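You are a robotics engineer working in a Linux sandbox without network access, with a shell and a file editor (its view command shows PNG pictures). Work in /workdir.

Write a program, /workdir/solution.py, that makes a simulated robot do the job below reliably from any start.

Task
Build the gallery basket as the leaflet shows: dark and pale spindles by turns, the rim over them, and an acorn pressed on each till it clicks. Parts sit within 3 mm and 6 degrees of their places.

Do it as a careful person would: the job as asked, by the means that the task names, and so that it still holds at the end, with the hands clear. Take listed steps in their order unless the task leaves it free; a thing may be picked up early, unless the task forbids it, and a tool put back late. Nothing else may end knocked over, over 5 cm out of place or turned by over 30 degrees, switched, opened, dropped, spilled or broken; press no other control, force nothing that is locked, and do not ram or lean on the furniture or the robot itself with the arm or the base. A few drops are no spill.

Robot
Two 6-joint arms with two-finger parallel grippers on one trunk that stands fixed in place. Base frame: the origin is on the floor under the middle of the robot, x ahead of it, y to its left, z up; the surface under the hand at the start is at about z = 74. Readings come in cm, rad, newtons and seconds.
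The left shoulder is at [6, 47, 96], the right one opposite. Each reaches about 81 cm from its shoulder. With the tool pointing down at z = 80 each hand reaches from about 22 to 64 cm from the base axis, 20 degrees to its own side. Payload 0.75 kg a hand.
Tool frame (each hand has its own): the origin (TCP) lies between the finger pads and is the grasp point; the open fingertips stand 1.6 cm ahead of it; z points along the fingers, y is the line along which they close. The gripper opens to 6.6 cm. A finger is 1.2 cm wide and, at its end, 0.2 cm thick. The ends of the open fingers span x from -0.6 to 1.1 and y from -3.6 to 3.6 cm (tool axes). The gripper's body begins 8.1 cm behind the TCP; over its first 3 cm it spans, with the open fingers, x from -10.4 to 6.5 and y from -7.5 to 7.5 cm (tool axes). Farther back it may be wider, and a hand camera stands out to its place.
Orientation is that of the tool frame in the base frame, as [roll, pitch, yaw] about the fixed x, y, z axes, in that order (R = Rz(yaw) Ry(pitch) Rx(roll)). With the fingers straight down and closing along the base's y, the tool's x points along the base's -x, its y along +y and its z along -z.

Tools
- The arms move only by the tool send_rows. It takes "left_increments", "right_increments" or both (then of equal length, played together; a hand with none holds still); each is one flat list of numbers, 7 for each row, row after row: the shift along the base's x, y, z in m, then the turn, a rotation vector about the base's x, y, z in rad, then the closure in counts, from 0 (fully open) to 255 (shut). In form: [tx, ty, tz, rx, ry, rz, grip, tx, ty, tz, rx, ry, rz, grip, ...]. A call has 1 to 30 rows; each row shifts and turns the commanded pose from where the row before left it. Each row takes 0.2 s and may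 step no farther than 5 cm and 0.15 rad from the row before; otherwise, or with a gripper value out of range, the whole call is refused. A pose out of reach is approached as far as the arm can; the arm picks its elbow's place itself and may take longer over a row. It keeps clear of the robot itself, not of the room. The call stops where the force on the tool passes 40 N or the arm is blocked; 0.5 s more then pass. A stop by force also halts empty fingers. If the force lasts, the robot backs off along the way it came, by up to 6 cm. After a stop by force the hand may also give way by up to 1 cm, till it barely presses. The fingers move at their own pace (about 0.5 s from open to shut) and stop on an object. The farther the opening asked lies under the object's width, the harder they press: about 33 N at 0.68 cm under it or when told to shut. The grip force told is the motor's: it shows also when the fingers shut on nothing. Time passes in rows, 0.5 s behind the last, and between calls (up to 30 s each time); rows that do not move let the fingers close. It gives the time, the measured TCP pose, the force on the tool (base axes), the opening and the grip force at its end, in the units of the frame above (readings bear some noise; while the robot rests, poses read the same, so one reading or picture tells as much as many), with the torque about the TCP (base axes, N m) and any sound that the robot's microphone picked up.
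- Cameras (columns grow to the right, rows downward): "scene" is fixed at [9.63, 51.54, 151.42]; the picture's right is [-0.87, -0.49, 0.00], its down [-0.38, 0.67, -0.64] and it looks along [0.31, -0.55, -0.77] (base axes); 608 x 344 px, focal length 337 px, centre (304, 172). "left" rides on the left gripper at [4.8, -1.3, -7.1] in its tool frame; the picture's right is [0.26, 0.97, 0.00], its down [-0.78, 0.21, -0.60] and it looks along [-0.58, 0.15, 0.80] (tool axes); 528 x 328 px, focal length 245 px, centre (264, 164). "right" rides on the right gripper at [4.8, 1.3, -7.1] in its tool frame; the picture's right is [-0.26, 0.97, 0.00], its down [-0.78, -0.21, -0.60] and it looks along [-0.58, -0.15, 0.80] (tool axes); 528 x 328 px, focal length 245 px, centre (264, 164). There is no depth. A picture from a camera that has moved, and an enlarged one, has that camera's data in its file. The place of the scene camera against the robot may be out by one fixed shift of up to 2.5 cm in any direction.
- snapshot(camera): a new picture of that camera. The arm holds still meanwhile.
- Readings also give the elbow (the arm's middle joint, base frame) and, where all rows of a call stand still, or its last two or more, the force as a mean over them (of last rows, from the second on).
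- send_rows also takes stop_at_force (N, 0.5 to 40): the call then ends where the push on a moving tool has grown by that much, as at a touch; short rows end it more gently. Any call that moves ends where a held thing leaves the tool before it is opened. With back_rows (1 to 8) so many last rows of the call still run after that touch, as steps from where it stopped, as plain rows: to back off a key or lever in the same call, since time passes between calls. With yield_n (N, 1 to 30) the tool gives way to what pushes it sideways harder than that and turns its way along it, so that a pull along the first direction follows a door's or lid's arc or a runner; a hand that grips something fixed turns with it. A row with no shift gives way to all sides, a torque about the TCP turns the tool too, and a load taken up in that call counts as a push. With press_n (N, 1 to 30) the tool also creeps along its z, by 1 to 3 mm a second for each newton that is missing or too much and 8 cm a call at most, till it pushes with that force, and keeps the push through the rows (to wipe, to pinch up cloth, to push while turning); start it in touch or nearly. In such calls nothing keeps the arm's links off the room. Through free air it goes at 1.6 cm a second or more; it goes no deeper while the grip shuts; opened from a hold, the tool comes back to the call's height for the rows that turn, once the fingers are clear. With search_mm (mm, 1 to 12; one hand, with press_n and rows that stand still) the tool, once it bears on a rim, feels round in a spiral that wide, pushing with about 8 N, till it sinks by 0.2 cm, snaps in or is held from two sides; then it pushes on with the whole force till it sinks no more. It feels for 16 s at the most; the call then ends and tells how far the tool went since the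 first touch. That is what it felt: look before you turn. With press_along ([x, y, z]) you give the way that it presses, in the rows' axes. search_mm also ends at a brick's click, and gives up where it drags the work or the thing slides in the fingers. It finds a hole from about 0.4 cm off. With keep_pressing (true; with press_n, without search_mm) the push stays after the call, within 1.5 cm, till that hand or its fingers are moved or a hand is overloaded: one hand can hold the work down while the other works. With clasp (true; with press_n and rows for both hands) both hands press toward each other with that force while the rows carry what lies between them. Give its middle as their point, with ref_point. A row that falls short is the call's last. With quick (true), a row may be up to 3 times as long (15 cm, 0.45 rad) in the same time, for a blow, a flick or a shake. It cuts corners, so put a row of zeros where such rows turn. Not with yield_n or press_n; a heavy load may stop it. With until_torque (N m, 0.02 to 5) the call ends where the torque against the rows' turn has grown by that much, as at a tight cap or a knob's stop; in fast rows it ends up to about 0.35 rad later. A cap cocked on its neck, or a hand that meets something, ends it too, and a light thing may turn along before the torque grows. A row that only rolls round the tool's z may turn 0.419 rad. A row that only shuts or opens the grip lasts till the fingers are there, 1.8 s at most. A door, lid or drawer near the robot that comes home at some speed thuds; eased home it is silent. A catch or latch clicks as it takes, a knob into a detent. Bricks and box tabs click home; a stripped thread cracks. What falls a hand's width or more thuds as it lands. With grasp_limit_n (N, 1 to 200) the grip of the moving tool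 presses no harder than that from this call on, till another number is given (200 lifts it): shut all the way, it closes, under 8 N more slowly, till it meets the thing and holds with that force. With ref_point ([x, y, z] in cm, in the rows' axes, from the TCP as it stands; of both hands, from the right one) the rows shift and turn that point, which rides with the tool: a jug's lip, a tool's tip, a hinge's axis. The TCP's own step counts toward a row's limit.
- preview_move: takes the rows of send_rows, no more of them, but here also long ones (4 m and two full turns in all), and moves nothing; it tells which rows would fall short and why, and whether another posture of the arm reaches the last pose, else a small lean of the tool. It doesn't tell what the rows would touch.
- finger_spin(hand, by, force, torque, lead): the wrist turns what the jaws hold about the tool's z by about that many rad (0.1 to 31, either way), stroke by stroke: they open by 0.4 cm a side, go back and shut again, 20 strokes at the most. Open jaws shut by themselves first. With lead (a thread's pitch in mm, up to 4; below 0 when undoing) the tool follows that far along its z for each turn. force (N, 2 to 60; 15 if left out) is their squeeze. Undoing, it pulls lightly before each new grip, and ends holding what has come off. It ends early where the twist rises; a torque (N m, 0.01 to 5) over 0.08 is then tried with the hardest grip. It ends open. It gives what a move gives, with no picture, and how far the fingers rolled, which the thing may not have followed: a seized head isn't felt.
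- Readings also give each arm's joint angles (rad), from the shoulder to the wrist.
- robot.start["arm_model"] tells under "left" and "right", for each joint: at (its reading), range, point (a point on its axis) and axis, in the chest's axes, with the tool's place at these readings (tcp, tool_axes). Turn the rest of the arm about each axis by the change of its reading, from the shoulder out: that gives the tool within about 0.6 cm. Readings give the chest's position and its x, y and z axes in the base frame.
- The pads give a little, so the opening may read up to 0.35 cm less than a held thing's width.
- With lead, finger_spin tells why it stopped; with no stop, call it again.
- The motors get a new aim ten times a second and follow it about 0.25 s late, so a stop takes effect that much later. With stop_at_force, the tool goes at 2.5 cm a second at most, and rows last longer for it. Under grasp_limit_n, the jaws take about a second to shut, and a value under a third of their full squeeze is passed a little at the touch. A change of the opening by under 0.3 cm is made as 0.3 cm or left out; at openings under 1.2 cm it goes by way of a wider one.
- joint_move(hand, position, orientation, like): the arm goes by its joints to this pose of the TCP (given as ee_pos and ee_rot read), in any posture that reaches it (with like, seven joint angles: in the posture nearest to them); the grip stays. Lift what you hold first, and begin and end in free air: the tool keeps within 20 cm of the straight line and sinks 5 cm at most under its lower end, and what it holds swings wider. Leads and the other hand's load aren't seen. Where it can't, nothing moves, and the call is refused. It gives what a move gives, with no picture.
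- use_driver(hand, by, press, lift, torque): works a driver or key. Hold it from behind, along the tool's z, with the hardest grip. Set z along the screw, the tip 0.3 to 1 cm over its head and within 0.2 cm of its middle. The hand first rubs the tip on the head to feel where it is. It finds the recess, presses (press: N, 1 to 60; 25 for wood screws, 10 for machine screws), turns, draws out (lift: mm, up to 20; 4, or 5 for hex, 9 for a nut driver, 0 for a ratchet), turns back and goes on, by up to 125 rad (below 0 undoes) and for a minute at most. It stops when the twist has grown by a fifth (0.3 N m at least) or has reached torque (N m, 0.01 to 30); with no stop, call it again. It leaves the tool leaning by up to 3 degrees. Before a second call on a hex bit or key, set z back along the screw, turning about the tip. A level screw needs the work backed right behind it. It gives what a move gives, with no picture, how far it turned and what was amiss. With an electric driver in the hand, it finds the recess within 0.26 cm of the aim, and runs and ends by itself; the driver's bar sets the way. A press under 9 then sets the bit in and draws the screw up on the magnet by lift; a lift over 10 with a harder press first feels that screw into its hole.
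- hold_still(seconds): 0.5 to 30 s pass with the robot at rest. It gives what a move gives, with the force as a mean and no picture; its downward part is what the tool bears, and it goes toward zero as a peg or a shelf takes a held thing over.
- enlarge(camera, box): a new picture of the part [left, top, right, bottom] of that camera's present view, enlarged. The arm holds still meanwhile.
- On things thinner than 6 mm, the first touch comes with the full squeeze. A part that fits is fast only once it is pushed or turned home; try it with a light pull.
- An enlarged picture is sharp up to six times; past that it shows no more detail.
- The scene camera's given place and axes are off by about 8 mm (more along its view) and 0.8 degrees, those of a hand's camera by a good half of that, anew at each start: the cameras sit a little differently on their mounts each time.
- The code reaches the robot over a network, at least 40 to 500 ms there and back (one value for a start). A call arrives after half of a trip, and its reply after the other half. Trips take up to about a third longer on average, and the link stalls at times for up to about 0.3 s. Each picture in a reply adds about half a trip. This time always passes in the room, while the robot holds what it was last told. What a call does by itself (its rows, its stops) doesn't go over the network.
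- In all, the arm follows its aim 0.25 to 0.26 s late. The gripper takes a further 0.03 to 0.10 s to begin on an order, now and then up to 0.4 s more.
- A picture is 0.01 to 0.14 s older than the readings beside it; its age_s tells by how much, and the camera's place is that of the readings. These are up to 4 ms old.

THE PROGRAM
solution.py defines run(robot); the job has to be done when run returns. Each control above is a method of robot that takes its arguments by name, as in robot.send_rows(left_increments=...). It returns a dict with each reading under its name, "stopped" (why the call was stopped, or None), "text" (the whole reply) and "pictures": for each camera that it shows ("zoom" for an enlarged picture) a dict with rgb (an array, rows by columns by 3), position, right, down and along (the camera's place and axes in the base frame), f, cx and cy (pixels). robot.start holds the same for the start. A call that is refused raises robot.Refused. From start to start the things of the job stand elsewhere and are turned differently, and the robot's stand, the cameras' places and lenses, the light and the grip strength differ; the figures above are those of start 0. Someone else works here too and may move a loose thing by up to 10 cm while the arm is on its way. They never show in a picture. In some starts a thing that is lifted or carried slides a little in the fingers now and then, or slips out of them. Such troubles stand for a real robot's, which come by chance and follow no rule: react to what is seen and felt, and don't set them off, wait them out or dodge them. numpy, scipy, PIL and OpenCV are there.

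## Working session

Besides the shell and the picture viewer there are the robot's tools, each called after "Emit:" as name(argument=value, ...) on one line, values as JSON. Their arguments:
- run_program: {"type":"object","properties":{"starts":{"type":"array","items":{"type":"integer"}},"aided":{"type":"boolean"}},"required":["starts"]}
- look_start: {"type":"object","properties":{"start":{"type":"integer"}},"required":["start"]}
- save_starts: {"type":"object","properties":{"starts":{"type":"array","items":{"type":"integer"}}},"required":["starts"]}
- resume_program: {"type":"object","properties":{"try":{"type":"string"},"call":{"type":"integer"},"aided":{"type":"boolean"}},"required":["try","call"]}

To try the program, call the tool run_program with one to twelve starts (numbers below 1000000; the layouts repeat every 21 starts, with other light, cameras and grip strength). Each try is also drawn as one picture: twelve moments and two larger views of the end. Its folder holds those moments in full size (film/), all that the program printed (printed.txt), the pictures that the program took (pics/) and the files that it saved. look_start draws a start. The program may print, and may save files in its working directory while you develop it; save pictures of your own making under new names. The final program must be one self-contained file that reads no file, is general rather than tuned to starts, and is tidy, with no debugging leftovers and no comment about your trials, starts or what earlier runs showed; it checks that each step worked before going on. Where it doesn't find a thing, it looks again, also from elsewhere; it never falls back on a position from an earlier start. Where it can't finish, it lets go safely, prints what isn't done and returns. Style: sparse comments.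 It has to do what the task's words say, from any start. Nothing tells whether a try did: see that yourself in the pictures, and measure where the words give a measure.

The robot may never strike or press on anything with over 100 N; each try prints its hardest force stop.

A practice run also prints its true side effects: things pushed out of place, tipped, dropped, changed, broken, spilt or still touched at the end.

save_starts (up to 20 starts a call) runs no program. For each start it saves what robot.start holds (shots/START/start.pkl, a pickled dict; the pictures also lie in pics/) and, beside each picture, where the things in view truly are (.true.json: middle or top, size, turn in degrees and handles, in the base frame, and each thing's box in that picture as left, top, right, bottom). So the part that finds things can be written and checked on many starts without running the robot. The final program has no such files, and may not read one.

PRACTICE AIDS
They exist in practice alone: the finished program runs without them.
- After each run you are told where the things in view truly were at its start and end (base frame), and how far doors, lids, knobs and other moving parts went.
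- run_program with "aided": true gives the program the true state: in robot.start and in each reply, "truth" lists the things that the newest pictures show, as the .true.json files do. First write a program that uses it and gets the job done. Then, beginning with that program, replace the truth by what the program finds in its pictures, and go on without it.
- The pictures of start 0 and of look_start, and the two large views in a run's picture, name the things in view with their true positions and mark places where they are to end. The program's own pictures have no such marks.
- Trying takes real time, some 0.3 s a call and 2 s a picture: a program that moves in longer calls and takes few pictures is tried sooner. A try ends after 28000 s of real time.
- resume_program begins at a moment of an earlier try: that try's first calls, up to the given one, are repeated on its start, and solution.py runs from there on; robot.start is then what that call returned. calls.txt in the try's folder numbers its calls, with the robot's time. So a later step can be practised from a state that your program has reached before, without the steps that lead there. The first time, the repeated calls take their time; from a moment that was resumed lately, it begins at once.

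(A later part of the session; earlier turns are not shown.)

```bash
cd /workdir; cat src/50_job.py
```

```text
ORDER = (("dark", 4), ("pale", 4), ("rim", 1), ("acorn", 8))
SURVEY = ((32, 42), (50, 40), (64, 24), (48, 18), (32, 18), (34, -4), (56, -2))
MOST_STEPS, MOST_SETBACKS = 140, 25


class Job(Bench):
    def __init__(self, robot):
        super().__init__(robot)
        self.calibration = Calibration(self.arms)
        self.dish = self.rim = self.site = None
        self.surveys = 0

    def all_of(self, *kinds):
        return [part for part in self.parts if part.kind in kinds]

    def seated(self, *kinds):
        return [part for part in self.all_of(*kinds) if part.seat is not None]

    def sight(self, view, places):
        """Uses the dish or the rim, where the picture shows them well, to calibrate the arm."""
        seen = False
        for kind in places:
            T, score = spot_round(view, kind)
            fit = fit_round(view, kind, T, 1.5, 0.05) if score > 0.3 else None
            if fit and fit.share > 0.65 and fit.count > 120:
                places[kind], seen = self.calibration.add(view, fit, places[kind]), True
        return seen

    def survey(self, places):
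        """Pictures of the whole table, each time from other sides."""
        views, turn = [], (0, 0.5, -0.5)[self.surveys % 3]
        self.surveys += 1
        for arm in self.free:
            if arm.grip:
                arm.fingers(OPEN)
            for x, y in SURVEY:
                T = self.lookout(arm, np.array([x, arm.sign * y, TABLE]), 42, turn, lowest=27)
                if T is not None:
                    self.travel(arm, T, rest=1)
                    views.append(arm.look())
                    self.sight(views[-1], places)
        return views

    def calibrate(self, places, dish):
        for arm in sorted(self.free, key=lambda arm: arm.parked):
            if arm.grip:
                arm.fingers(OPEN)
            for turn, tilt, roll, distance in ((0, -0.1, 1.5, 27), (0.7, 0.3, 0, 26), (0, 0.45, 0, 27), (-0.7, 0.3, 0, 26),
                                               (0, -0.1, -1.5, 26), (0, 0.5, -2.6, 25), (0, -0.3, 0, 24)):
                T = self.lookout(arm, dish[:3, 3] + UP * DISH_TOP, distance, turn, tilt, roll)
                if T is not None:
                    self.travel(arm, T, rest=1)
                    if not self.sight(arm.look(apply(dish, circle(DISH_R, 1, 16)), 2.5), places):
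                        self.sight(arm.look(), places)
                    dish = dish if places["dish"] is None else self.calibration.where(places["dish"])

    def begin(self):
        """Calibrates the arms and maps the table."""
        for arm in self.arms:
            arm.rise(max(0, TABLE + 32 - arm.tool()[2, 3]))
        places = {"dish": None, "rim": None}
        views = self.survey(places)
        if None in places.values():
            raise Trouble("the dish or the rim is not to be seen")
        self.calibrate(places, self.calibration.where(places["dish"]))
        for view in views:
            view.T, view.tool = view.arm.camera(view.q)[0], view.arm.tool(view.q)
            view.cast = np.median(view.arm.casts or [np.zeros(3)], 0)
        racks = [find_rack(views, kind) for kind in ("dark", "pale")]
        if any(rack is None for rack in racks):
            raise Trouble("a rack of spindles is not to be seen")
        self.parts = [Part(kind, self.calibration.where(place)) for kind, place in places.items()]
        self.dish, self.rim = self.parts
        for kind, rack in zip(("dark", "pale"), racks):
            self.parts += [Part(kind, pose(foot + UP * (RACK_TOP - TENON))) for foot in rack]
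        self.parts += [Part("acorn", on_table(*p[:2])) for p, _ in find_acorns(views)[:8]]
        self.room = Room(views, racks, self.parts)
        self.site = self.choose_site()
        log('begin', 'dish', self.dish.T[:3, 3], 'rim', self.rim.T[:3, 3], 'site', self.site, 'acorns', np.array([p.T[:2, 3] for p in self.all_of('acorn')]).round(1).tolist())

    def search(self, kind, missing):
        """Looks the table over for acorns or spindles that are not on the map."""
        views = self.survey({})
        if kind == "acorn":
            poses = [on_table(*p[:2], height=DISH_FLOOR * (gap(p, self.dish.middle) < RECESS_R)) for p, _ in find_acorns(views)]
        else:
            poses = find_fallen(views, kind) + [T for T in find_standing(views, kind) if gap(T[:3, 3], self.dish.middle) > DISH_R + 2]
        log('search', kind, np.array([np.r_[T[:3, 3], T[:3, 2]] for T in poses]))
        if not poses:
            raise Trouble("no more %s parts are to be seen" % kind)
        self.parts += [Part(kind, T) for T in poses[:missing]]

    def find_round(self, part):
        """Looks the table over for the dish or the rim."""
        view, (T, score) = max(((view, spot_round(view, part.kind)) for view in self.survey({})), key=lambda seen: seen[1][1])
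        if score < 0.2:
            raise Trouble("the %s is not to be seen" % part.kind)
        view = self.peer(T[:3, 3], 28, 18).look()
        T = fit_round(view, part.kind, spot_round(view, part.kind)[0], 1.5, 0.05).T
        T = T @ pose(R=rot(UP * np.pi / 4 * round(wrap(heading(part.T[:3, 0]) - heading(T[:3, 0])) / (np.pi / 4))))
        log('found', part.kind, between(part.T, T))
        self.move_basket(T) if part is self.dish else setattr(part, "T", T)
        part.lost = False

    def route(self, site):
        return np.linspace(self.dish.T[:3, 3], site, 12)

    def shadow(self, acorn):
        """About where the hand's body is when it takes this acorn."""
        back = min(((arm.base - acorn.middle) * (1, 1, 0) for arm in self.arms), key=np.linalg.norm)
        return acorn.middle + unit(back) * np.clip(np.linalg.norm(back) - 58, 0, 12)

    def choose_site(self):
        """A place for the dish where both hands reach all its holes, with a free way to it."""
        acorns, here = self.all_of("acorn"), self.dish.T[:3, 3]
        posts = self.posts(self.dish, *acorns)
        shadows = [self.shadow(acorn) for acorn in acorns if gap(self.shadow(acorn), acorn.middle) > 7]
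        sites = [here] + [np.array([x, y, TABLE]) for x in np.arange(10.5, 24) + self.room.front for y in range(-10, 11)]

        def cost(site):
            reach = max(gap(site, self.left.base) - 2, gap(site, self.right.base))
            way = clearances(self.route(site)[3:], posts, 15).min() - DISH_R if site is not here else 9
            edge = np.interp(site[0] - self.room.front, (10.5, 11.5, 17), (2.6, 1.65, 0))
            return max(reach, 54) + edge + 2 * (site is not here) + 0.03 * gap(site, here) + 10 * max(1.5 - way, 0) \
                + sum(max(17 - gap(site, p), 0) for p in shadows)
        return min(sites, key=cost)

    def stray(self):
        """An acorn to be moved early: it is in the dish's way, or the finished basket would shield it."""
        for acorn in sorted(self.all_of("acorn"), key=lambda acorn: acorn.snags):
            if acorn.snags < 2 and not self.seated("dark") and gap(self.route(self.site), acorn.middle).min() < DISH_R + 2.5:
                return acorn
            if acorn.snags < 3 and gap(self.site, self.shadow(acorn)) < 16.5:
                if not acorn.snags or self.plan(acorn, lambda arm: [acorn.T], BOLD):
                    return acorn
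        return None

    def spots(self, arm, part):
        """Free places on the table where this arm works well, the best first."""
        grid = table_grid(2.0).reshape(-1, 3)
        grid = grid[(grid[:, 0] > self.room.front + 4) & (grid[:, 1] < self.room.left - 5) & (gap(grid, arm.base) < 56)]
        posts = np.vstack([self.posts(part), posts_at(self.route(self.site), DISH_R + 4, 11)])
        space = clearances(grid, posts, 9)
        score = 10 - 0.05 * abs(gap(grid, arm.base) - 40) - 0.01 * gap(grid, part.middle) + 0.15 * space \
            - 0.15 * np.maximum(self.room.front + 10 - grid[:, 0], 0) - 0.04 * np.maximum(abs(grid[:, 1]) - 30, 0)
        return [p for p, _ in peaks(score * (space > 2.3 + part.length / 2), grid, 6.0, 1.0)[:5]]

    def shift(self, part):
        """Stands an acorn on a free spot or, failing that, lays a part down so that it can be set upright."""
        def standing(arm):
            return [pose(p) for p in self.spots(arm, part)]

        def laid(arm):
            posts, righting = self.posts(part), [(grip, width) for grip, width in part.grips() if grip[2, 2] < -0.65]
            poses = [lying(p + UP * part.radius, arm.outward(p) + turn, part.length / 2)
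                     for p in self.spots(arm, part)[:3] for turn in (0, 0.6, -0.6, 1.2, -1.2)]
            return [T for T in poses if any(self.easiest(arm, T, grip, part.spins, posts, width + 2)[0] < 2.5
                                            for grip, width in righting)]

        acorn, way = part.kind == "acorn", None
        if acorn or not part.upright:
            way = acorn and self.plan(part, standing) or not part.upright and self.plan(part, laid) \
                or self.plan(part, lambda arm: [part.T], BOLD)
        if not way:
            raise Trouble("the %s part cannot be taken where it lies" % part.kind)
        arm, grip, width, goal = way
        goals = [goal] if goal is not part.T else []
        self.take(arm, part, grip, width)
        if not self.set_down(arm, goals):
            self.put_aside(arm)

    def put_aside(self, arm):
        """Sets the held part down on a free spot: upright if it is an acorn, else just as it is held."""
        def as_held(p):
            T = pose(p, hand_axes(arm.outward(p), 0)) @ arm.hold
            lowest = T[2, 3] - TABLE + (part.profile @ (-np.hypot(*T[:2, 2]), T[2, 2])).min()
            return shifted(T, UP * max(-lowest, TIP[2] + 0.1))

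        part = arm.load
        spots = [] if part.round else self.spots(arm, part)
        upright = [pose(p) for p in spots if part.kind == "acorn"]
        if not any(self.set_down(arm, goals) for goals in (upright, [as_held(p) for p in spots], [part.T])):
            raise Trouble("there is no place to put the %s part down" % part.kind)

    def centre_dish(self):
        """Draws the dish to its site with a fingertip in its hollow."""
        arm = self.peer(self.dish.middle, 26, 14)
        self.refit(self.dish, arm.look(apply(self.dish.T, self.dish.hull()), 2.5), 1.0)
        way, posts = unit((self.site - self.dish.T[:3, 3]) * (1, 1, 0)), self.posts(self.dish)
        ends = [on_table(*p[:2], height=DISH_FLOOR) for p in
                (self.dish.T[:3, 3] + way * (RECESS_R - 1.8), self.site + way * (RECESS_R - 1.0))]
        options = []
        for arm in self.free:
            for lean in (0, 0.2, 0.4, 0.6):
                grip = tip_pose(UP * 0.5 * lean, hand_axes(0, lean))
                costs, poses = zip(*(self.easiest(arm, T, grip, spins(36), posts, 0) for T in ends))
                options.append((sum(costs), arm, poses))
        cost, arm, (first, last) = min(options, key=lambda option: option[0])
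        if cost == np.inf:
            self.site = self.dish.T[:3, 3]
            raise Trouble("the dish cannot be drawn nearer")
        arm.fingers(0)
        self.travel(arm, shifted(first, UP * 3), rest=1)
        arm.settle(shifted(first, UP * 1.5), within=0.25, height=0.5)
        self.refit(self.dish, arm.look(), 0.8)
        floor = arm.lower(shifted(first, -UP * 0.6), TIP, 0.4) - 0.6
        log('tow', arm.side, 'floor', floor + DISH_FLOOR, first[:3, 2], last[:3, 2])
        here, count = arm.tool(), int(gap(first[:3, 3], last[:3, 3]) / 2.5) + 1
        for k in range(count):
            arm.line(nudge(here, between(here, shifted(last, UP * floor)) * (k + 1) / count), 0.6)
        arm.line(shifted(arm.tool(), UP * 4 - way * 0.5), 1.0)
        self.dish.T = on_table(*self.site[:2], heading(self.dish.T[:3, 0]))
        places = {"dish": None}
        self.calibrate(places, self.dish.T)
        if places["dish"] is None:
            self.lose(self.dish, "the %s is not to be seen")
        self.dish.T = self.calibration.where(places["dish"])
        log('towed', self.dish.T[:3, 3], self.site)

    def place_of(self, kind, hole):
        """Where a part belongs on the dish."""
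        height = DISH_TOP - TENON + {"rim": COLLAR, "acorn": COLLAR + RIM_TOP}.get(kind, 0)
        return self.dish.T @ pose(HOLES[hole] * (kind != "rim") + UP * height)

    def open_places(self, kind, arm):
        """Where a part of this kind may go next: spindles from the far side, acorns from the near side."""
        if kind == "rim":
            return [self.place_of(kind, 0)]
        holes = set(range(8)) - {part.seat for part in self.seated(kind)}
        if kind != "acorn":
            far = gap(apply(self.dish.T, HOLES), self.left.base).argmax()
            dark = min([part.seat for part in self.seated("dark")] or [far])
            holes = [hole for hole in holes if (hole - dark) % 2 == (kind == "pale")]
        return sorted((self.place_of(kind, hole) for hole in holes),
                      key=lambda T: gap(T[:3, 3], arm.base), reverse=kind != "acorn")

    def move_basket(self, T):
        change = T @ inv(self.dish.T)
        for part in [self.dish] + self.seated("dark", "pale", "rim", "acorn"):
            part.T = change @ part.T

    def find_basket(self, view, shift, point):
        """Updates the dish and all that is built on it, if the picture tells well where the point on it is."""
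        guess = on_table(*self.dish.T[:2, 3], heading(self.dish.T[:3, 0]))
        self.dish.holes = list(set(range(8)) - {part.seat for part in self.seated("dark", "pale")})
        lifted = inv(view.tool @ view.arm.hold) @ guess if view.arm.load is self.rim else None
        if self.rim.seat is None:
            shown = [(part, part.tenon) for part in [self.dish] + self.seated("dark", "pale")]
        else:
            capped = [acorn.seat for acorn in self.seated("acorn")]
            shown = [(part, 0) for part in self.seated("rim", "acorn")] + [
                (part, COLLAR + RIM_TOP) for part in self.seated("dark", "pale") if part.seat not in capped]

        def model(eye, step):
            edges = []
            for part, low in shown:
                frame = inv(self.dish.T) @ part.T
                for P, N, kind in part.edges(apply(inv(frame), eye), step, low=low):
                    P, N = apply(frame, P), N @ frame[:3, :3].T
                    seen = np.ones(len(P), bool) if lifted is None else past_rim(apply(lifted, eye), apply(lifted, P))
                    edges.append((P[seen], N[seen], kind))
            return edges

        fit = Fit([view], model, guess, [shift, shift, 0.2, 0.01, 0.01, 0.05], shift)
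        log('  basket', between(guess, fit.T), 'share %.2f n %d doubt %.3f' % (fit.share, fit.count, fit.doubt_at(point)))
        if fit.share < 0.45 or fit.count < 50 or fit.doubt_at(point) > 0.06:
            return False
        self.move_basket(fit.T)
        return True

    def aim(self, arm, hole):
        """Finds the held part's place from just above it, or else from farther back."""
        goal, here = self.place_of(arm.load.kind, hole), arm.tool()
        if not self.find_basket(arm.look(), 1.0, goal[:3, 3]):
            top = self.dish.middle + UP * (2 if self.rim.seat is None else 8)
            T = self.lookout(arm, top, 24, tilt=min(np.arccos(-here[2, 2]), 0.6) - 0.3, lowest=10)
            if T is not None:
                self.travel(arm, T, rest=1)
            if not self.find_basket(arm.look(), 1.5, goal[:3, 3]):
                self.lose(self.dish, "the %s is not where it was")
            self.travel(arm, shifted(here, (self.place_of(arm.load.kind, hole) - goal)[:3, 3]), rest=1)
        return self.place_of(arm.load.kind, hole)

    def fetch(self, kind, missing):
        """Picks up the next part of this kind, or first makes it ready for that."""
        loose = [part for part in self.all_of(kind) if part.seat is None]
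        if not loose:
            return self.search(kind, missing)
        part = min(loose, key=lambda part: (part.snags - 1.5 * part.upright, gap(part.middle, self.dish.middle)))
        part.snags += 1
        if part.lost:
            return self.find_round(part)
        if kind == "acorn" or not part.upright:
            self.examine(part)
        way = None
        for care in (1.0, BOLD) if part.upright or kind != "acorn" else ():
            way = way or self.plan(part, lambda arm: self.open_places(kind, arm), care)
        if not way:
            return self.shift(part)
        arm, grip, width, _ = way
        self.take(arm, part, grip, width)
        part.snags = 0
        if part.round:
            self.feel(arm)

    def push_on(self, arm, T, goal, clicks):
        """Pushes the held acorn onto its peg; if it slides in the fingers instead of clicking, checks that it is on."""
        if arm.clicks <= clicks:
            arm.lower(shifted(T, UP * 0.1), arm.hold[:3, 3], 0.3)
        if arm.clicks <= clicks:
            arm.press((8, 12, 16))
        if arm.clicks <= clicks:
            self.feel(arm)
            held = inv(goal) @ arm.tool() @ arm.hold
            log('  unclicked at', held[:3, 3], held[:3, 2])
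            if gap(held[:3, 3], (0, 0)) > 0.75 or held[2, 3] > 0.5 or held[2, 2] < 0.96:
                raise Trouble("an acorn is not on its peg")

    def press_home(self, acorn):
        """Presses an acorn that sits on its peg till it clicks, with the fingertips astride its top."""
        acorn.snags += 1
        posts, unclicked = self.posts(acorn), self.unclicked()
        options = [(*self.easiest(arm, acorn.T, tip_pose(UP * 2.05, hand_axes(0, lean)), acorn.spins, posts, 1.0), arm)
                   for arm in self.free for lean in np.arange(0, 0.7, 0.1)]
        _, T, arm = min(options, key=lambda option: option[0] + 0.3 * option[2].parked)
        if T is None:
            raise Trouble("an acorn is out of reach")
        grip = inv(acorn.T) @ T
        self.travel(arm, shifted(T, UP * 3), rest=1)
        self.find_basket(arm.look(), 0.8, acorn.middle)
        arm.fingers(1.0)
        T = acorn.T @ grip
        arm.line(shifted(T, UP * 1.2), 0.7)
        arm.settle(shifted(T, UP * 0.8), within=0.12)
        left = arm.lower(shifted(T, -UP * 0.2), TIP, 0.3)
        log('  on top', arm.side, T[:3, 2], left - 0.2)
        if self.unclicked() >= unclicked:
            arm.press((10, 14, 18, 22))
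        arm.rise(3.5, 0.7)
        if self.unclicked() >= unclicked:
            raise Trouble("an acorn did not click")
        acorn.snags = 3

    def sink(self, arm, T):
        """Lets the held spindle or rim down till it rests."""
        left = arm.lower(T, arm.hold[:3, 3])
        if left > 0.2:
            arm.wiggle(8, 0.2)
            left = arm.lower(T, arm.hold[:3, 3])
        log('  seated', left)
        if left > 0.35:
            raise Trouble("the %s part does not go all the way down" % arm.load.kind)

    def stays(self, arm, part):
        """Tells whether a part is seen in its place."""
        fit = part.rest_fit(arm.look(None if part.round else apply(part.T, part.hull()), 1.5), part.T, 0.6)
        log('  check', part.kind, between(part.T, fit.T), 'share %.2f n %d' % (fit.share, fit.count))
        return fit.share > 0.35 and fit.count > 20

    def fit_in(self, arm):
        """Puts the held part in its place and checks that it stays there."""
        part, clicks = arm.load, arm.clicks
        part.snags += 1
        mouth = {"rim": PEG, "acorn": PEG - RIM_TOP}.get(part.kind, TENON)
        goal = self.carry(arm, self.open_places(part.kind, arm), mouth + 2.5)
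        if goal is None:
            return self.put_aside(arm)
        hole = 0 if part.round else gap(apply(self.dish.T, HOLES), goal[:3, 3]).argmin()
        T, goal = self.enter(arm, lambda: self.aim(arm, hole), mouth)
        self.push_on(arm, T, goal, clicks) if part.kind == "acorn" else self.sink(arm, T)
        clicked = arm.clicks > clicks
        part.seat, part.snags = hole, 3 * clicked
        self.release(arm, goal)
        arm.fingers(min(arm.width + 3.5, OPEN))
        if not (clicked or self.stays(arm, part) or self.stays(self.peer(part.middle, 26, 14), part)):
            part.seat = None
            self.lose(part, "the %s part did not stay in its place")

    def missing(self):
        return [(kind, count - len(self.seated(kind))) for kind, count in ORDER if len(self.seated(kind)) < count]

    def unclicked(self):
        return max(len(self.seated("acorn")) - sum(arm.clicks for arm in self.arms), 0)

    def step(self):
        """Does the next piece of work."""
        if self.site is None:
            return self.begin()
        kind, missing = (self.missing() or [(None, 0)])[0]
        holder = next((arm for arm in self.arms if arm.load), None)
        loose = min(self.seated("acorn"), key=lambda acorn: acorn.snags) if self.unclicked() else None
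        stray = self.stray() if self.rim.seat is None and not holder else None
        if holder and (holder.load.kind != kind or holder.load.snags > 2):
            self.put_aside(holder)
        elif self.dish.lost:
            self.find_round(self.dish)
        elif holder:
            self.fit_in(holder)
        elif stray:
            stray.snags += 1
            self.examine(stray)
            self.shift(stray)
        elif gap(self.dish.T[:3, 3], self.site) > 3 and not self.seated("dark"):
            self.centre_dish()
        elif loose and (loose.snags < 2 or not missing):
            self.press_home(loose)
        else:
            self.fetch(kind, missing)

    def back_off(self):
        """Lifts a hand that is down among the parts."""
        for arm in self.arms:
            if arm.tip()[2] < TABLE + 14:
                arm.rise(3.5, 0.7)

    def finish(self):
        for arm in self.arms:
            if arm.load:
                self.put_aside(arm)
        for arm in self.arms:
            self.park(arm)


def attempt(robot, action):
    try:
        action()
        return True
    except (Trouble, robot.Refused) as trouble:
        print("Setback:", trouble)  #final
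        log('SETBACK', trouble)
        return False


def run(robot):
    robot = Recorder(robot)  #dev
    job, setbacks = Job(robot), 0
    job = prepare(robot, job)  #dev
    for _ in range(MOST_STEPS):
        if not (job.missing() or job.unclicked()) or setbacks > MOST_SETBACKS:
            break
        if not attempt(robot, job.step):
            setbacks += 1
            attempt(robot, job.back_off)
        if checkpoint(job): break  #dev
    attempt(robot, job.finish)
    for kind, count in job.missing():
        print("Not done: %d %s part(s) not in place" % (count, kind))
    if job.unclicked():
        print("Not done: %d acorn(s) did not click" % job.unclicked())
```

```bash
cd /workdir; cat src/40_hands.py src/35_room.py
```

```text
BOLD = 0.4  # The share of the usual safety margins that is kept where there is no other way.


class Bench:
    """What is known about the table, and how to look at, take and put down parts on it."""

    def __init__(self, robot):
        self.arms = self.left, self.right = Arm(robot, "left"), Arm(robot, "right")
        self.room, self.parts = None, []

    @property
    def free(self):
        return [arm for arm in self.arms if not arm.load]

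    def lose(self, part, message):
        """Strikes a part off the map, so that it will be looked for."""
        part.lost, part.seat = True, part.seat if part.round else None
        if not part.round:
            self.parts.remove(part)
        for arm in self.arms:
            if arm.load is part:
                arm.load = None
        raise Trouble(message % part.kind)

    def posts(self, *without):
        return np.vstack([self.room.posts] + [part.posts() for part in self.parts if part not in without])

    def leeway(self, T, posts, opening, load=None, care=1.0):
        """Room to spare round a hand at this pose; the farther from the fingertips, the more is kept back."""
        points = hand_points(opening)
        kept = np.clip(0.15 + 0.12 * (TIP[2] - points[:, 2]), 0, 1.1)
        if load is not None:
            points, kept = np.vstack([points, load]), np.r_[kept, np.full(len(load), 0.9)]
        points = apply(T, points)
        platform = np.maximum(points[:, 0] - PLATFORM_FRONT, points[:, 2] - PLATFORM_TOP)
        return (np.min([clearances(points, posts), platform, points[:, 2] - TABLE + 0.45 * care * (kept < 0.3)], 0)
                - kept * care).min()

    def travel(self, arm, T, **options):
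        """Goes to a pose by the joints, as high over things as is needed."""
        for other in self.arms:
            if other is not arm and not other.parked:
                self.park(other)
        self.cross(arm, T, **options)

    def cross(self, arm, T, **options):
        start, goal, up = arm.q, arm.posture(T), np.zeros(6)
        if self.room:
            posts, load = self.posts(arm.load), arm.burden()
            ends = [self.leeway(arm.tool(q), posts, arm.opening, load) for q in (start, goal)]
            shares = np.linspace(0, 1, 17)[1:-1]
            wanted = np.minimum(1.8, np.minimum(ends[0] + 12 * shares, ends[1] + 12 * (1 - shares)) - 0.3)
            while up[1] > -0.5 and not all(
                    self.leeway(arm.tool(start + up + (goal - start) * u), posts, arm.opening, load) > least
                    for u, least in zip(shares, wanted)):
                up[1] -= 0.04
        if up[1]:
            arm.swing(start + up)
            arm.swing(goal + up)
        arm.swing(goal, **options)

    def park(self, arm):
        self.cross(arm, pose(arm.base * (1, 1, 0) + (27, 0, TABLE + 35), hand_axes(0, 0)))
        arm.parked = True

    def lookout(self, arm, target, distance, turn=0.0, tilt=-0.3, roll=0.0, lowest=16):
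        """A pose near the one asked for from which the arm sees the target."""
        posts = self.posts(arm.load) if self.room else None
        for k in range(25):
            R = hand_axes(arm.outward(target) + turn * 0.97 ** k, tilt + 0.05 * k) @ rot(UP * roll)
            for more in range(0, 20, 2):
                T = arm.viewpoint(target, R, distance + more, 0.2)
                if T[2, 3] > TABLE + lowest and (posts is None or self.leeway(T, posts, OPEN, arm.burden()) > 2):
                    if arm.comfort(T) > 0.1:
                        return T
                    break
        return None

    def peer(self, target, distance, lowest=6):
        """Brings the nearer hand's camera to look at a point, with nothing in between if it can."""
        posts, found = self.posts(), []
        for arm in self.free:
            for turn in (0, 0.6, -0.6, 1.2, -1.2):
                T = self.lookout(arm, target, distance, turn, lowest=lowest) if gap(target, arm.base) < 78 else None
                if T is not None:
                    ray = unit((T @ arm.true_mount())[:3, 3] - target)
                    hidden = clearances(target + ray * np.arange(4, 16)[:, None], posts).min() < 1.2
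                    found.append((2 * hidden + 0.01 * gap(target, arm.base) + 0.1 * abs(turn) - ray[2], arm, T))
                    if not hidden:
                        break
        if not found:
            raise Trouble("a part lies out of reach")
        _, arm, T = min(found, key=lambda option: option[0])
        if arm.grip:
            arm.fingers(OPEN)
        self.travel(arm, T, rest=1)
        return arm

    def refit(self, part, view, shift):
        """Updates a resting part from a close picture."""
        fit = part.rest_fit(view, part.T, shift)
        log('  refit', part.kind, between(part.T, fit.T), 'share %.2f n %d' % (fit.share, fit.count))
        if fit.share < 0.5 or fit.count < 25:
            self.lose(part, "the %s part is not where it was")
        part.T = fit.T

    def examine(self, part):
        """Looks at an acorn or a fallen spindle from close by and finds how it lies."""
        arm = self.peer(part.middle, 19)
        view = arm.look(apply(part.T, part.hull()), 3.0)
        patch = part.middle + np.dstack([*np.mgrid[-2.5:2.6:0.1, -2.5:2.6:0.1], np.zeros((51, 51))])
        blobs = peaks(ndimage.gaussian_filter(view.colour(part.kind, patch), 6), patch, 2.0, 0.35)
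        if not blobs:
            self.lose(part, "the %s part is not where it was")
        if part.kind == "acorn":
            middle = min(blobs, key=lambda blob: gap(blob[0], part.middle))[0]
            guesses = [pose(middle - UP * 0.94)] + [lying(middle, yaw, 1.0, droop) for droop in (0, 0.25)
                                                    for yaw in np.arange(0, 6.28, np.pi / 6)]
        else:
            middle, yaw = apply(part.T, UP * part.length / 2), heading(part.T[:3, 2])
            guesses = [lying(middle + toward(yaw) * slide, yaw + turn, part.length / 2)
                       for turn in (0, np.pi) for slide in np.arange(-1.5, 1.6, 0.5)]
        fits = [part.rest_fit(view, T, 0.4) for T in guesses]
        log('  examine', np.array([fit.share for fit in fits]))
        part.T = max(fits, key=lambda fit: fit.share + 0.3 * min(fit.T[2, 2], 0)).T
        self.refit(part, view, 0.4)

    def easiest(self, arm, T, grip, spins, posts, opening, care=1.0):
        """The cost and the tool pose of the easiest turn about its axis to grip a part that is at T."""
        options = []
        for spin in spins:
            tool = T @ spin @ grip
            if tool[2, 2] < -0.55 and abs(tool[2, 1]) < 0.4:
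                q, comfort = arm.posture(tool), min(arm.comfort(tool), arm.comfort(shifted(tool, UP * 3)))
                if comfort > 0.08 * (care - 1):
                    options.append((1 + tool[2, 2] + 6 * tool[2, 1] ** 2 + 0.04 * abs(q[5]) + 0.1 * abs(q[3])
                                    + 1.5 * max(0.25 - comfort, 0) + 0.3 * max(0.9 - q[2], 0), tool))
        best = (np.inf, None)
        for cost, tool in sorted(options, key=lambda option: option[0]):
            if cost > best[0]:
                break
            leeway = self.leeway(tool, posts, opening, care=care)
            if leeway > 0 and cost + max(0.5 - leeway, 0) < best[0]:
                best = (cost + max(0.5 - leeway, 0), tool)
        return best

    def plan(self, part, goals, care=1.0):
        """The easiest way to take a part to one of the poses that goals(arm) gives: arm, grip, width and goal."""
        posts, takes, best = self.posts(part), [], (np.inf, None)
        for arm in self.free:
            if gap(part.T[:3, 3], arm.base) < 80:
                for grip, width in part.grips(care < 1):
                    cost, tool = self.easiest(arm, part.T, grip, part.spins, posts, width + 1.4, care)
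                    takes += [(cost, arm, tool, width)] * (tool is not None)
        known = {}
        for cost, arm, tool, width in sorted(takes, key=lambda take: take[0]):
            if cost > best[0]:
                break
            grip = inv(part.T) @ tool
            for goal in known.get(arm) or known.setdefault(arm, goals(arm)):
                more = self.easiest(arm, goal, grip, part.spins, posts, width + 1.4, care)[0]
                if cost + more < best[0]:
                    best = (cost + more, (arm, grip, width, goal))
                if more < np.inf:
                    break
        log('plan', part.kind, part.T[:3, 3], part.T[:3, 2], 'cost %.2f' % best[0], best[1] and (best[1][0].side, (part.T @ best[1][1])[:3, 2], best[1][3][:3, 3]))
        return best[1]

    def take(self, arm, part, grip, width):
        """Picks a part up, looking at it twice on the way."""
        def at(distance):
            T = part.T @ grip
            tips = apply(T, hand_points(width + 1.4))[:, 2].min() - TABLE
            return shifted(T, unit(UP - T[:3, 2]) * distance + UP * max(0.08 - tips, 0))

        def check(shift):
            self.refit(part, arm.look(apply(part.T, part.hull()), 1.5), shift)
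            if arm.comfort(at(0)) < -0.1:
                raise Trouble("a part lies out of reach")

        over = 2.0 if part.round or part.kind == "acorn" else 2.5
        arm.fingers(min(width + 3.0, OPEN))
        self.travel(arm, at(over + 2.5), rest=1)
        check(0.8)
        for _ in range(3):
            arm.line(at(over + 0.2), 1.0)
            arm.settle(at(over), within=0.25, height=0.4, lean=0.04)
            check(0.3)
            arm.fingers(width + 1.4)
            arm.line(at(0.8), 0.7)
            arm.settle(at(0.5), within=0.2, height=0.3, tries=2)
            arm.settle(at(0.03), within=0.15, height=0.13, tries=5)
            log('  at grip', between(at(0), arm.tool()))
            arm.grip = 255
            arm.play([], rest=4)
            log('  gripped', arm.opening, between(at(0), arm.tool()))
            if -0.4 < arm.opening - width < 0.15:
                break
            arm.fingers(width + 1.4)
        else:
            raise Trouble("the fingers did not close on the part as expected")
        arm.load, arm.hold, arm.width = part, inv(arm.tool()) @ part.T, arm.opening
        arm.hold[1, 3] -= apply(arm.hold @ grip, TIP)[1]
        arm.rise(3.5, 0.6)

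    def check_grip(self, arm):
        if arm.opening < 0.6 * arm.width - 0.1:
            self.lose(arm.load, "the %s part slipped out of the fingers")

    def feel(self, arm):
        """Finds how the part sits in the fingers now."""
        part = arm.load
        self.check_grip(arm)
        T, axes = arm.tool() @ arm.hold, arm.tool()[:3, :3]
        pivot = apply(inv(arm.hold), TIP - UP * 0.5)
        view = arm.look(None if part.round else apply(T, part.hull()), 2.0)
        fits = []
        for turn in (0, 0.1, -0.1, 0.22, -0.22, 0.36, -0.36, 0.55, -0.55):
            guess = nudge(T @ pose(pivot), np.r_[0, 0, 0, axes[:, 1] * turn]) @ pose(-pivot)
            fits.append(part.fit([view], guess, [0.2, 0.1, 0.2, 0.04, 0.1, 0.03], 0.6, pivot, axes))
            if fits[-1].share > 0.75:
                break
        fit = max(fits, key=lambda fit: fit.share - 0.3 * np.linalg.norm(fit.T[:3, 2] - T[:3, 2]))
        log('  in hand', between(arm.hold, inv(arm.tool()) @ fit.T), 'shares', np.array([fit.share for fit in fits]), fit.count)
        if fit.share < (0.35 if part.round else 0.5):
            raise Trouble("the part in the fingers is not to be seen")
        arm.hold = inv(arm.tool()) @ fit.T

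    def holding_at(self, arm, goal):
        """The tool pose nearest to the present one that has the held part at the goal, whatever its turn."""
        T = arm.tool() @ arm.hold
        R = turn_onto(T[:3, 2], goal[:3, 2]) @ T[:3, :3]
        if arm.load.round:
            R = rot(UP * wrap(heading(goal[:3, 0]) - heading(R[:, 0]), np.pi / 4)) @ R
        return pose(goal[:3, 3], R) @ inv(arm.hold)

    def carry(self, arm, goals, height):
        """Brings the held part to this height over the first goal that suits the grip; returns that goal, if any."""
        self.check_grip(arm)
        part, posts = arm.load, self.posts(arm.load)
        for care in (1.0, BOLD):
            for goal in goals:
                tool = self.easiest(arm, goal, inv(arm.hold), part.spins, posts, arm.width + 0.8, care)[1]
                if tool is not None:
                    self.travel(arm, shifted(tool, UP * height), rest=1)
                    self.check_grip(arm)
                    return goal
        return None

    def release(self, arm, T):
        part, arm.load = arm.load, None
        part.T = T
        arm.fingers(arm.width + 1.3)
        arm.rise(3.5, 0.7)

    def set_down(self, arm, goals):
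        """Sets the held part down in the first of these poses that suits the grip; tells whether one did."""
        goal = self.carry(arm, goals, 2.5)
        if goal is not None:
            T = self.holding_at(arm, goal)
            arm.line(shifted(T, UP * 0.8), 0.7)
            arm.settle(shifted(T, UP * 0.6), within=0.3, tries=2)
            arm.lower(shifted(T, UP * 0.03), arm.hold[:3, 3], 0.3)
            self.release(arm, arm.tool() @ arm.hold)
        return goal is not None

    def enter(self, arm, aim, mouth):
        """Starts the held part into its place, which aim() finds; mouth is the height at which it first can touch."""
        clicks = arm.clicks
        for attempt in range(6):
            goal = aim()
            self.feel(arm)
            T, foot = self.holding_at(arm, goal), arm.hold[:3, 3]
            if arm.comfort(T) < -0.12:
                raise Trouble("the part cannot be put in its place as it is held")
            inside = shifted(T, UP * (mouth - 0.6))
            arm.line(shifted(T, UP * (mouth + 0.9)), 0.7)
            arm.settle(shifted(T, UP * (mouth + 0.4)), foot, within=0.09)
            log('  hover', apply(arm.tool(), foot) - goal[:3, 3] - UP * mouth)
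            left = arm.lower(inside, foot, 0.4)
            if left > 0.2:
                arm.wiggle(3, 0.2)
                log('   lower', apply(arm.tool(), foot) - apply(inside, foot), 'wiggled')
                left = arm.lower(inside, foot, 0.3)
            if left < 0.2 or arm.clicks > clicks:
                log('  entered', attempt)
                return T, goal
            log('  missed')
            arm.rise(2.4, 0.7)
        raise Trouble("the part would not go into its place")


def posts_at(P, radius, height):
    """Obstacles are upright cylinders: x, y, radius and top."""
    P = np.atleast_2d(P)
    return np.c_[P[:, :2], np.full(len(P), radius), np.broadcast_to(TABLE + height, len(P))]


def clearances(points, posts, most=5.0):
    """Each point's distance from the nearest post."""
    flat = points.reshape(-1, 3)
    low, high, span = flat.min(0) - most, flat.max(0) + most, posts[:, 2:3]
    posts = posts[((posts[:, :2] + span > low[:2]) & (posts[:, :2] - span < high[:2])).all(1) & (posts[:, 3] > low[2])]
    beside = np.hypot(points[..., :1] - posts[:, 0], points[..., 1:2] - posts[:, 1]) - posts[:, 2]
    over = points[..., 2:] - posts[:, 3]
    return np.where(np.minimum(beside, over) > 0, np.hypot(beside, over), np.maximum(beside, over)).min(-1, initial=most)


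def pinch(point, R, depth):
    """The tool pose that has the point between its pads, this far behind the fingertips."""
    return tip_pose(point + R[:, 2] * depth, R)


def spins(n):
    return [pose(R=rot(UP * k * 2 * np.pi / n)) for k in range(n)]


class Part:
    """A part of the basket; its frame has the origin at its foot and z along its axis."""

    def __init__(self, kind, T):
        self.kind, self.T, self.seat, self.snags, self.lost = kind, T, None, 0, False
        self.profile = {"acorn": ACORN, "dish": DISH, "rim": RIM}.get(kind, SPINDLE)
        self.length, self.radius = self.profile[:, 1].max(), self.profile[:, 0].max()
        self.round, self.tenon = kind in ("dish", "rim"), (TENON + 0.1) * (self.profile is SPINDLE)
        self.spins, self.holes = spins(8 if self.round else 36), list(range(8))

    @property
    def upright(self):
        return self.T[2, 2] > 0.9

    @property
    def middle(self):
        return apply(self.T, UP * self.length * 0.42)

    def hull(self):
        if self.round:
            return circle(self.radius, 0.0, 32)
        return np.linspace(0, self.length, int(self.length) + 2)[:, None] * UP

    def posts(self):
        if self.round:
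            ring = apply(self.T, circle(self.radius - 1.25, self.length, 32))
            ring = posts_at(ring, 1.3, ring[:, 2] - TABLE)
            return np.vstack([ring, posts_at(self.T[:3, 3], 7.0, DISH_FLOOR)]) if self.kind == "dish" else ring
        P = apply(self.T, self.hull())
        if self.kind != "acorn" and self.upright:
            return np.vstack([posts_at(P[5], 0.85, P[0, 2] + COLLAR - TABLE), posts_at(P[-1], 0.4, P[-1, 2] - TABLE)])
        return posts_at(P, 0.95, P[:, 2] - TABLE + 0.9 * (not self.upright))

    def grips(self, rough=False):
        """Tool poses in the part's frame, each with the width between the fingers; rough ones take an acorn askew."""
        if self.round:
            wall = toward(np.pi / 8) * HOLE_CIRCLE + UP * 0.6
            return [(pinch(wall, hand_axes(np.pi / 8 + side, 0), 0.35), RIM_OUT - RIM_IN) for side in (np.pi / 2, -np.pi / 2)]
        height, width = (0.8, 1.88) if self.kind == "acorn" else (8.5, 0.78)
        if self.upright:
            return [(pinch(UP * height, hand_axes(0, lean), 0.47 - 0.3 * abs(lean) if self.kind == "acorn" else 0.8), width)
                    for lean in np.arange(-0.2, 0.71, 0.1)]
        grips = [(pinch(UP * height, hand_axes(0, side * (np.pi / 2 - lean)), 0.3 if abs(lean) > 0.5 else 0.5), width)
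                 for side in (1, -1) for lean in (0.9, 0.8, 0.7, 0.5, 0.25, 0, -0.25, -0.5, -0.7, -0.85)]
        if self.kind == "acorn":
            grips += [(pinch(UP * 1.21, np.array([side * Y, side * UP, X]).T, 0.4), self.length) for side in (1, -1)]
            grips += [(pinch(UP, rot(X * skew) @ hand_axes(0, side * np.pi / 2 + lean), 0.3), 2.05)
                      for skew in (-0.7, -0.35, 0.35, 0.7) for side in (1, -1) for lean in (-0.8, -0.7, 0.7, 0.8) if rough]
        return grips

    def edges(self, eye, step, low=-1.0, high=99.0):
        if self.round:
            return round_model(self.kind, self.holes if self.seat is None else ())(eye, step)
        P, N = outline(self.profile, eye, step)
        keep = (P[:, 2] > low) & (P[:, 2] < high)
        return [(P[keep], N[keep], self.kind)]

    def fit(self, views, T, spread, reach, pivot=None, axes=np.eye(3), **span):
        """Fits the part from the guess T, turning it about a point of its own."""
        pivot = UP * self.length * 0.42 if pivot is None else pivot
        fit = Fit(views, lambda eye, step: [(P - pivot, N, kind) for P, N, kind in self.edges(eye + pivot, step, **span)],
                  T @ pose(pivot), spread, reach, axes)
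        fit.T = fit.T @ pose(-pivot)
        return fit

    def rest_fit(self, view, T, shift):
        """Fits the part where it stands or lies at rest."""
        if self.round:
            level = pose(T[:3, 3], rot(UP * heading(T[:3, 0])))
            return self.fit([view], level, [shift, shift, 0.2, 0.01, 0.01, 0.05], shift)
        if T[2, 2] > 0.9:
            return self.fit([view], T, [shift, shift, 0.1, 0.02, 0.02, 1e-3], shift, low=self.tenon - 0.05)
        across = unit(np.cross(UP, T[:3, 2]))
        return self.fit([view], T, [shift, shift, 0.15, 1e-3, 0.05, 0.25], shift,
                        axes=np.array([T[:3, 2], across, np.cross(T[:3, 2], across)]).T)


class Room:
    """The table's edges and what stands on it besides the parts of the basket."""

    def __init__(self, views, racks, parts):
        grid = table_grid(1.0)
        x, y = grid[..., 0], grid[..., 1]
        free = np.max([view.sees(grid, margin=0.3) * view.colour("table", grid) for view in views], 0) > 0.8
        self.front, self.left = x[free.mean(1) > 0.4].min(), y[:, free.mean(0) > 0.4].max()
        table = (x > self.front) & (y < self.left)
        height, known = np.zeros(x.shape), clearances(grid, np.vstack([part.posts() for part in parts])) < 1.5
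        for rack in racks:
            along = unit(rack[-1] - rack[0])
            offset = abs((grid - rack.mean(0)) @ np.array([along, np.cross(UP, along)]).T) - (9.6, 2.2)
            height[offset.max(-1) < 0] = RACK_TOP
            known |= offset.max(-1) < 1.7
        other = ndimage.binary_opening(table & ~free & ~known, np.ones((2, 2)))
        # Leaflets are tent cards that lean back from their lower edge.
        paper = ndimage.binary_opening(other & (consensus(views, "paper", grid) > 0.4), np.ones((2, 5)))
        foot = np.where(ndimage.binary_propagation(paper, mask=ndimage.binary_opening(other, np.ones((4, 4)))), x, 99).min(0)
        tent = (x >= foot) * np.minimum(1.75 * (x - ndimage.minimum_filter1d(foot, 7) + 1), 27)
        height = np.maximum(height, np.where(tent > 0, tent, other * (1 + 3 * ndimage.distance_transform_edt(other))))
        self.posts = posts_at(grid[height > 0], 0.7, height[height > 0])
```

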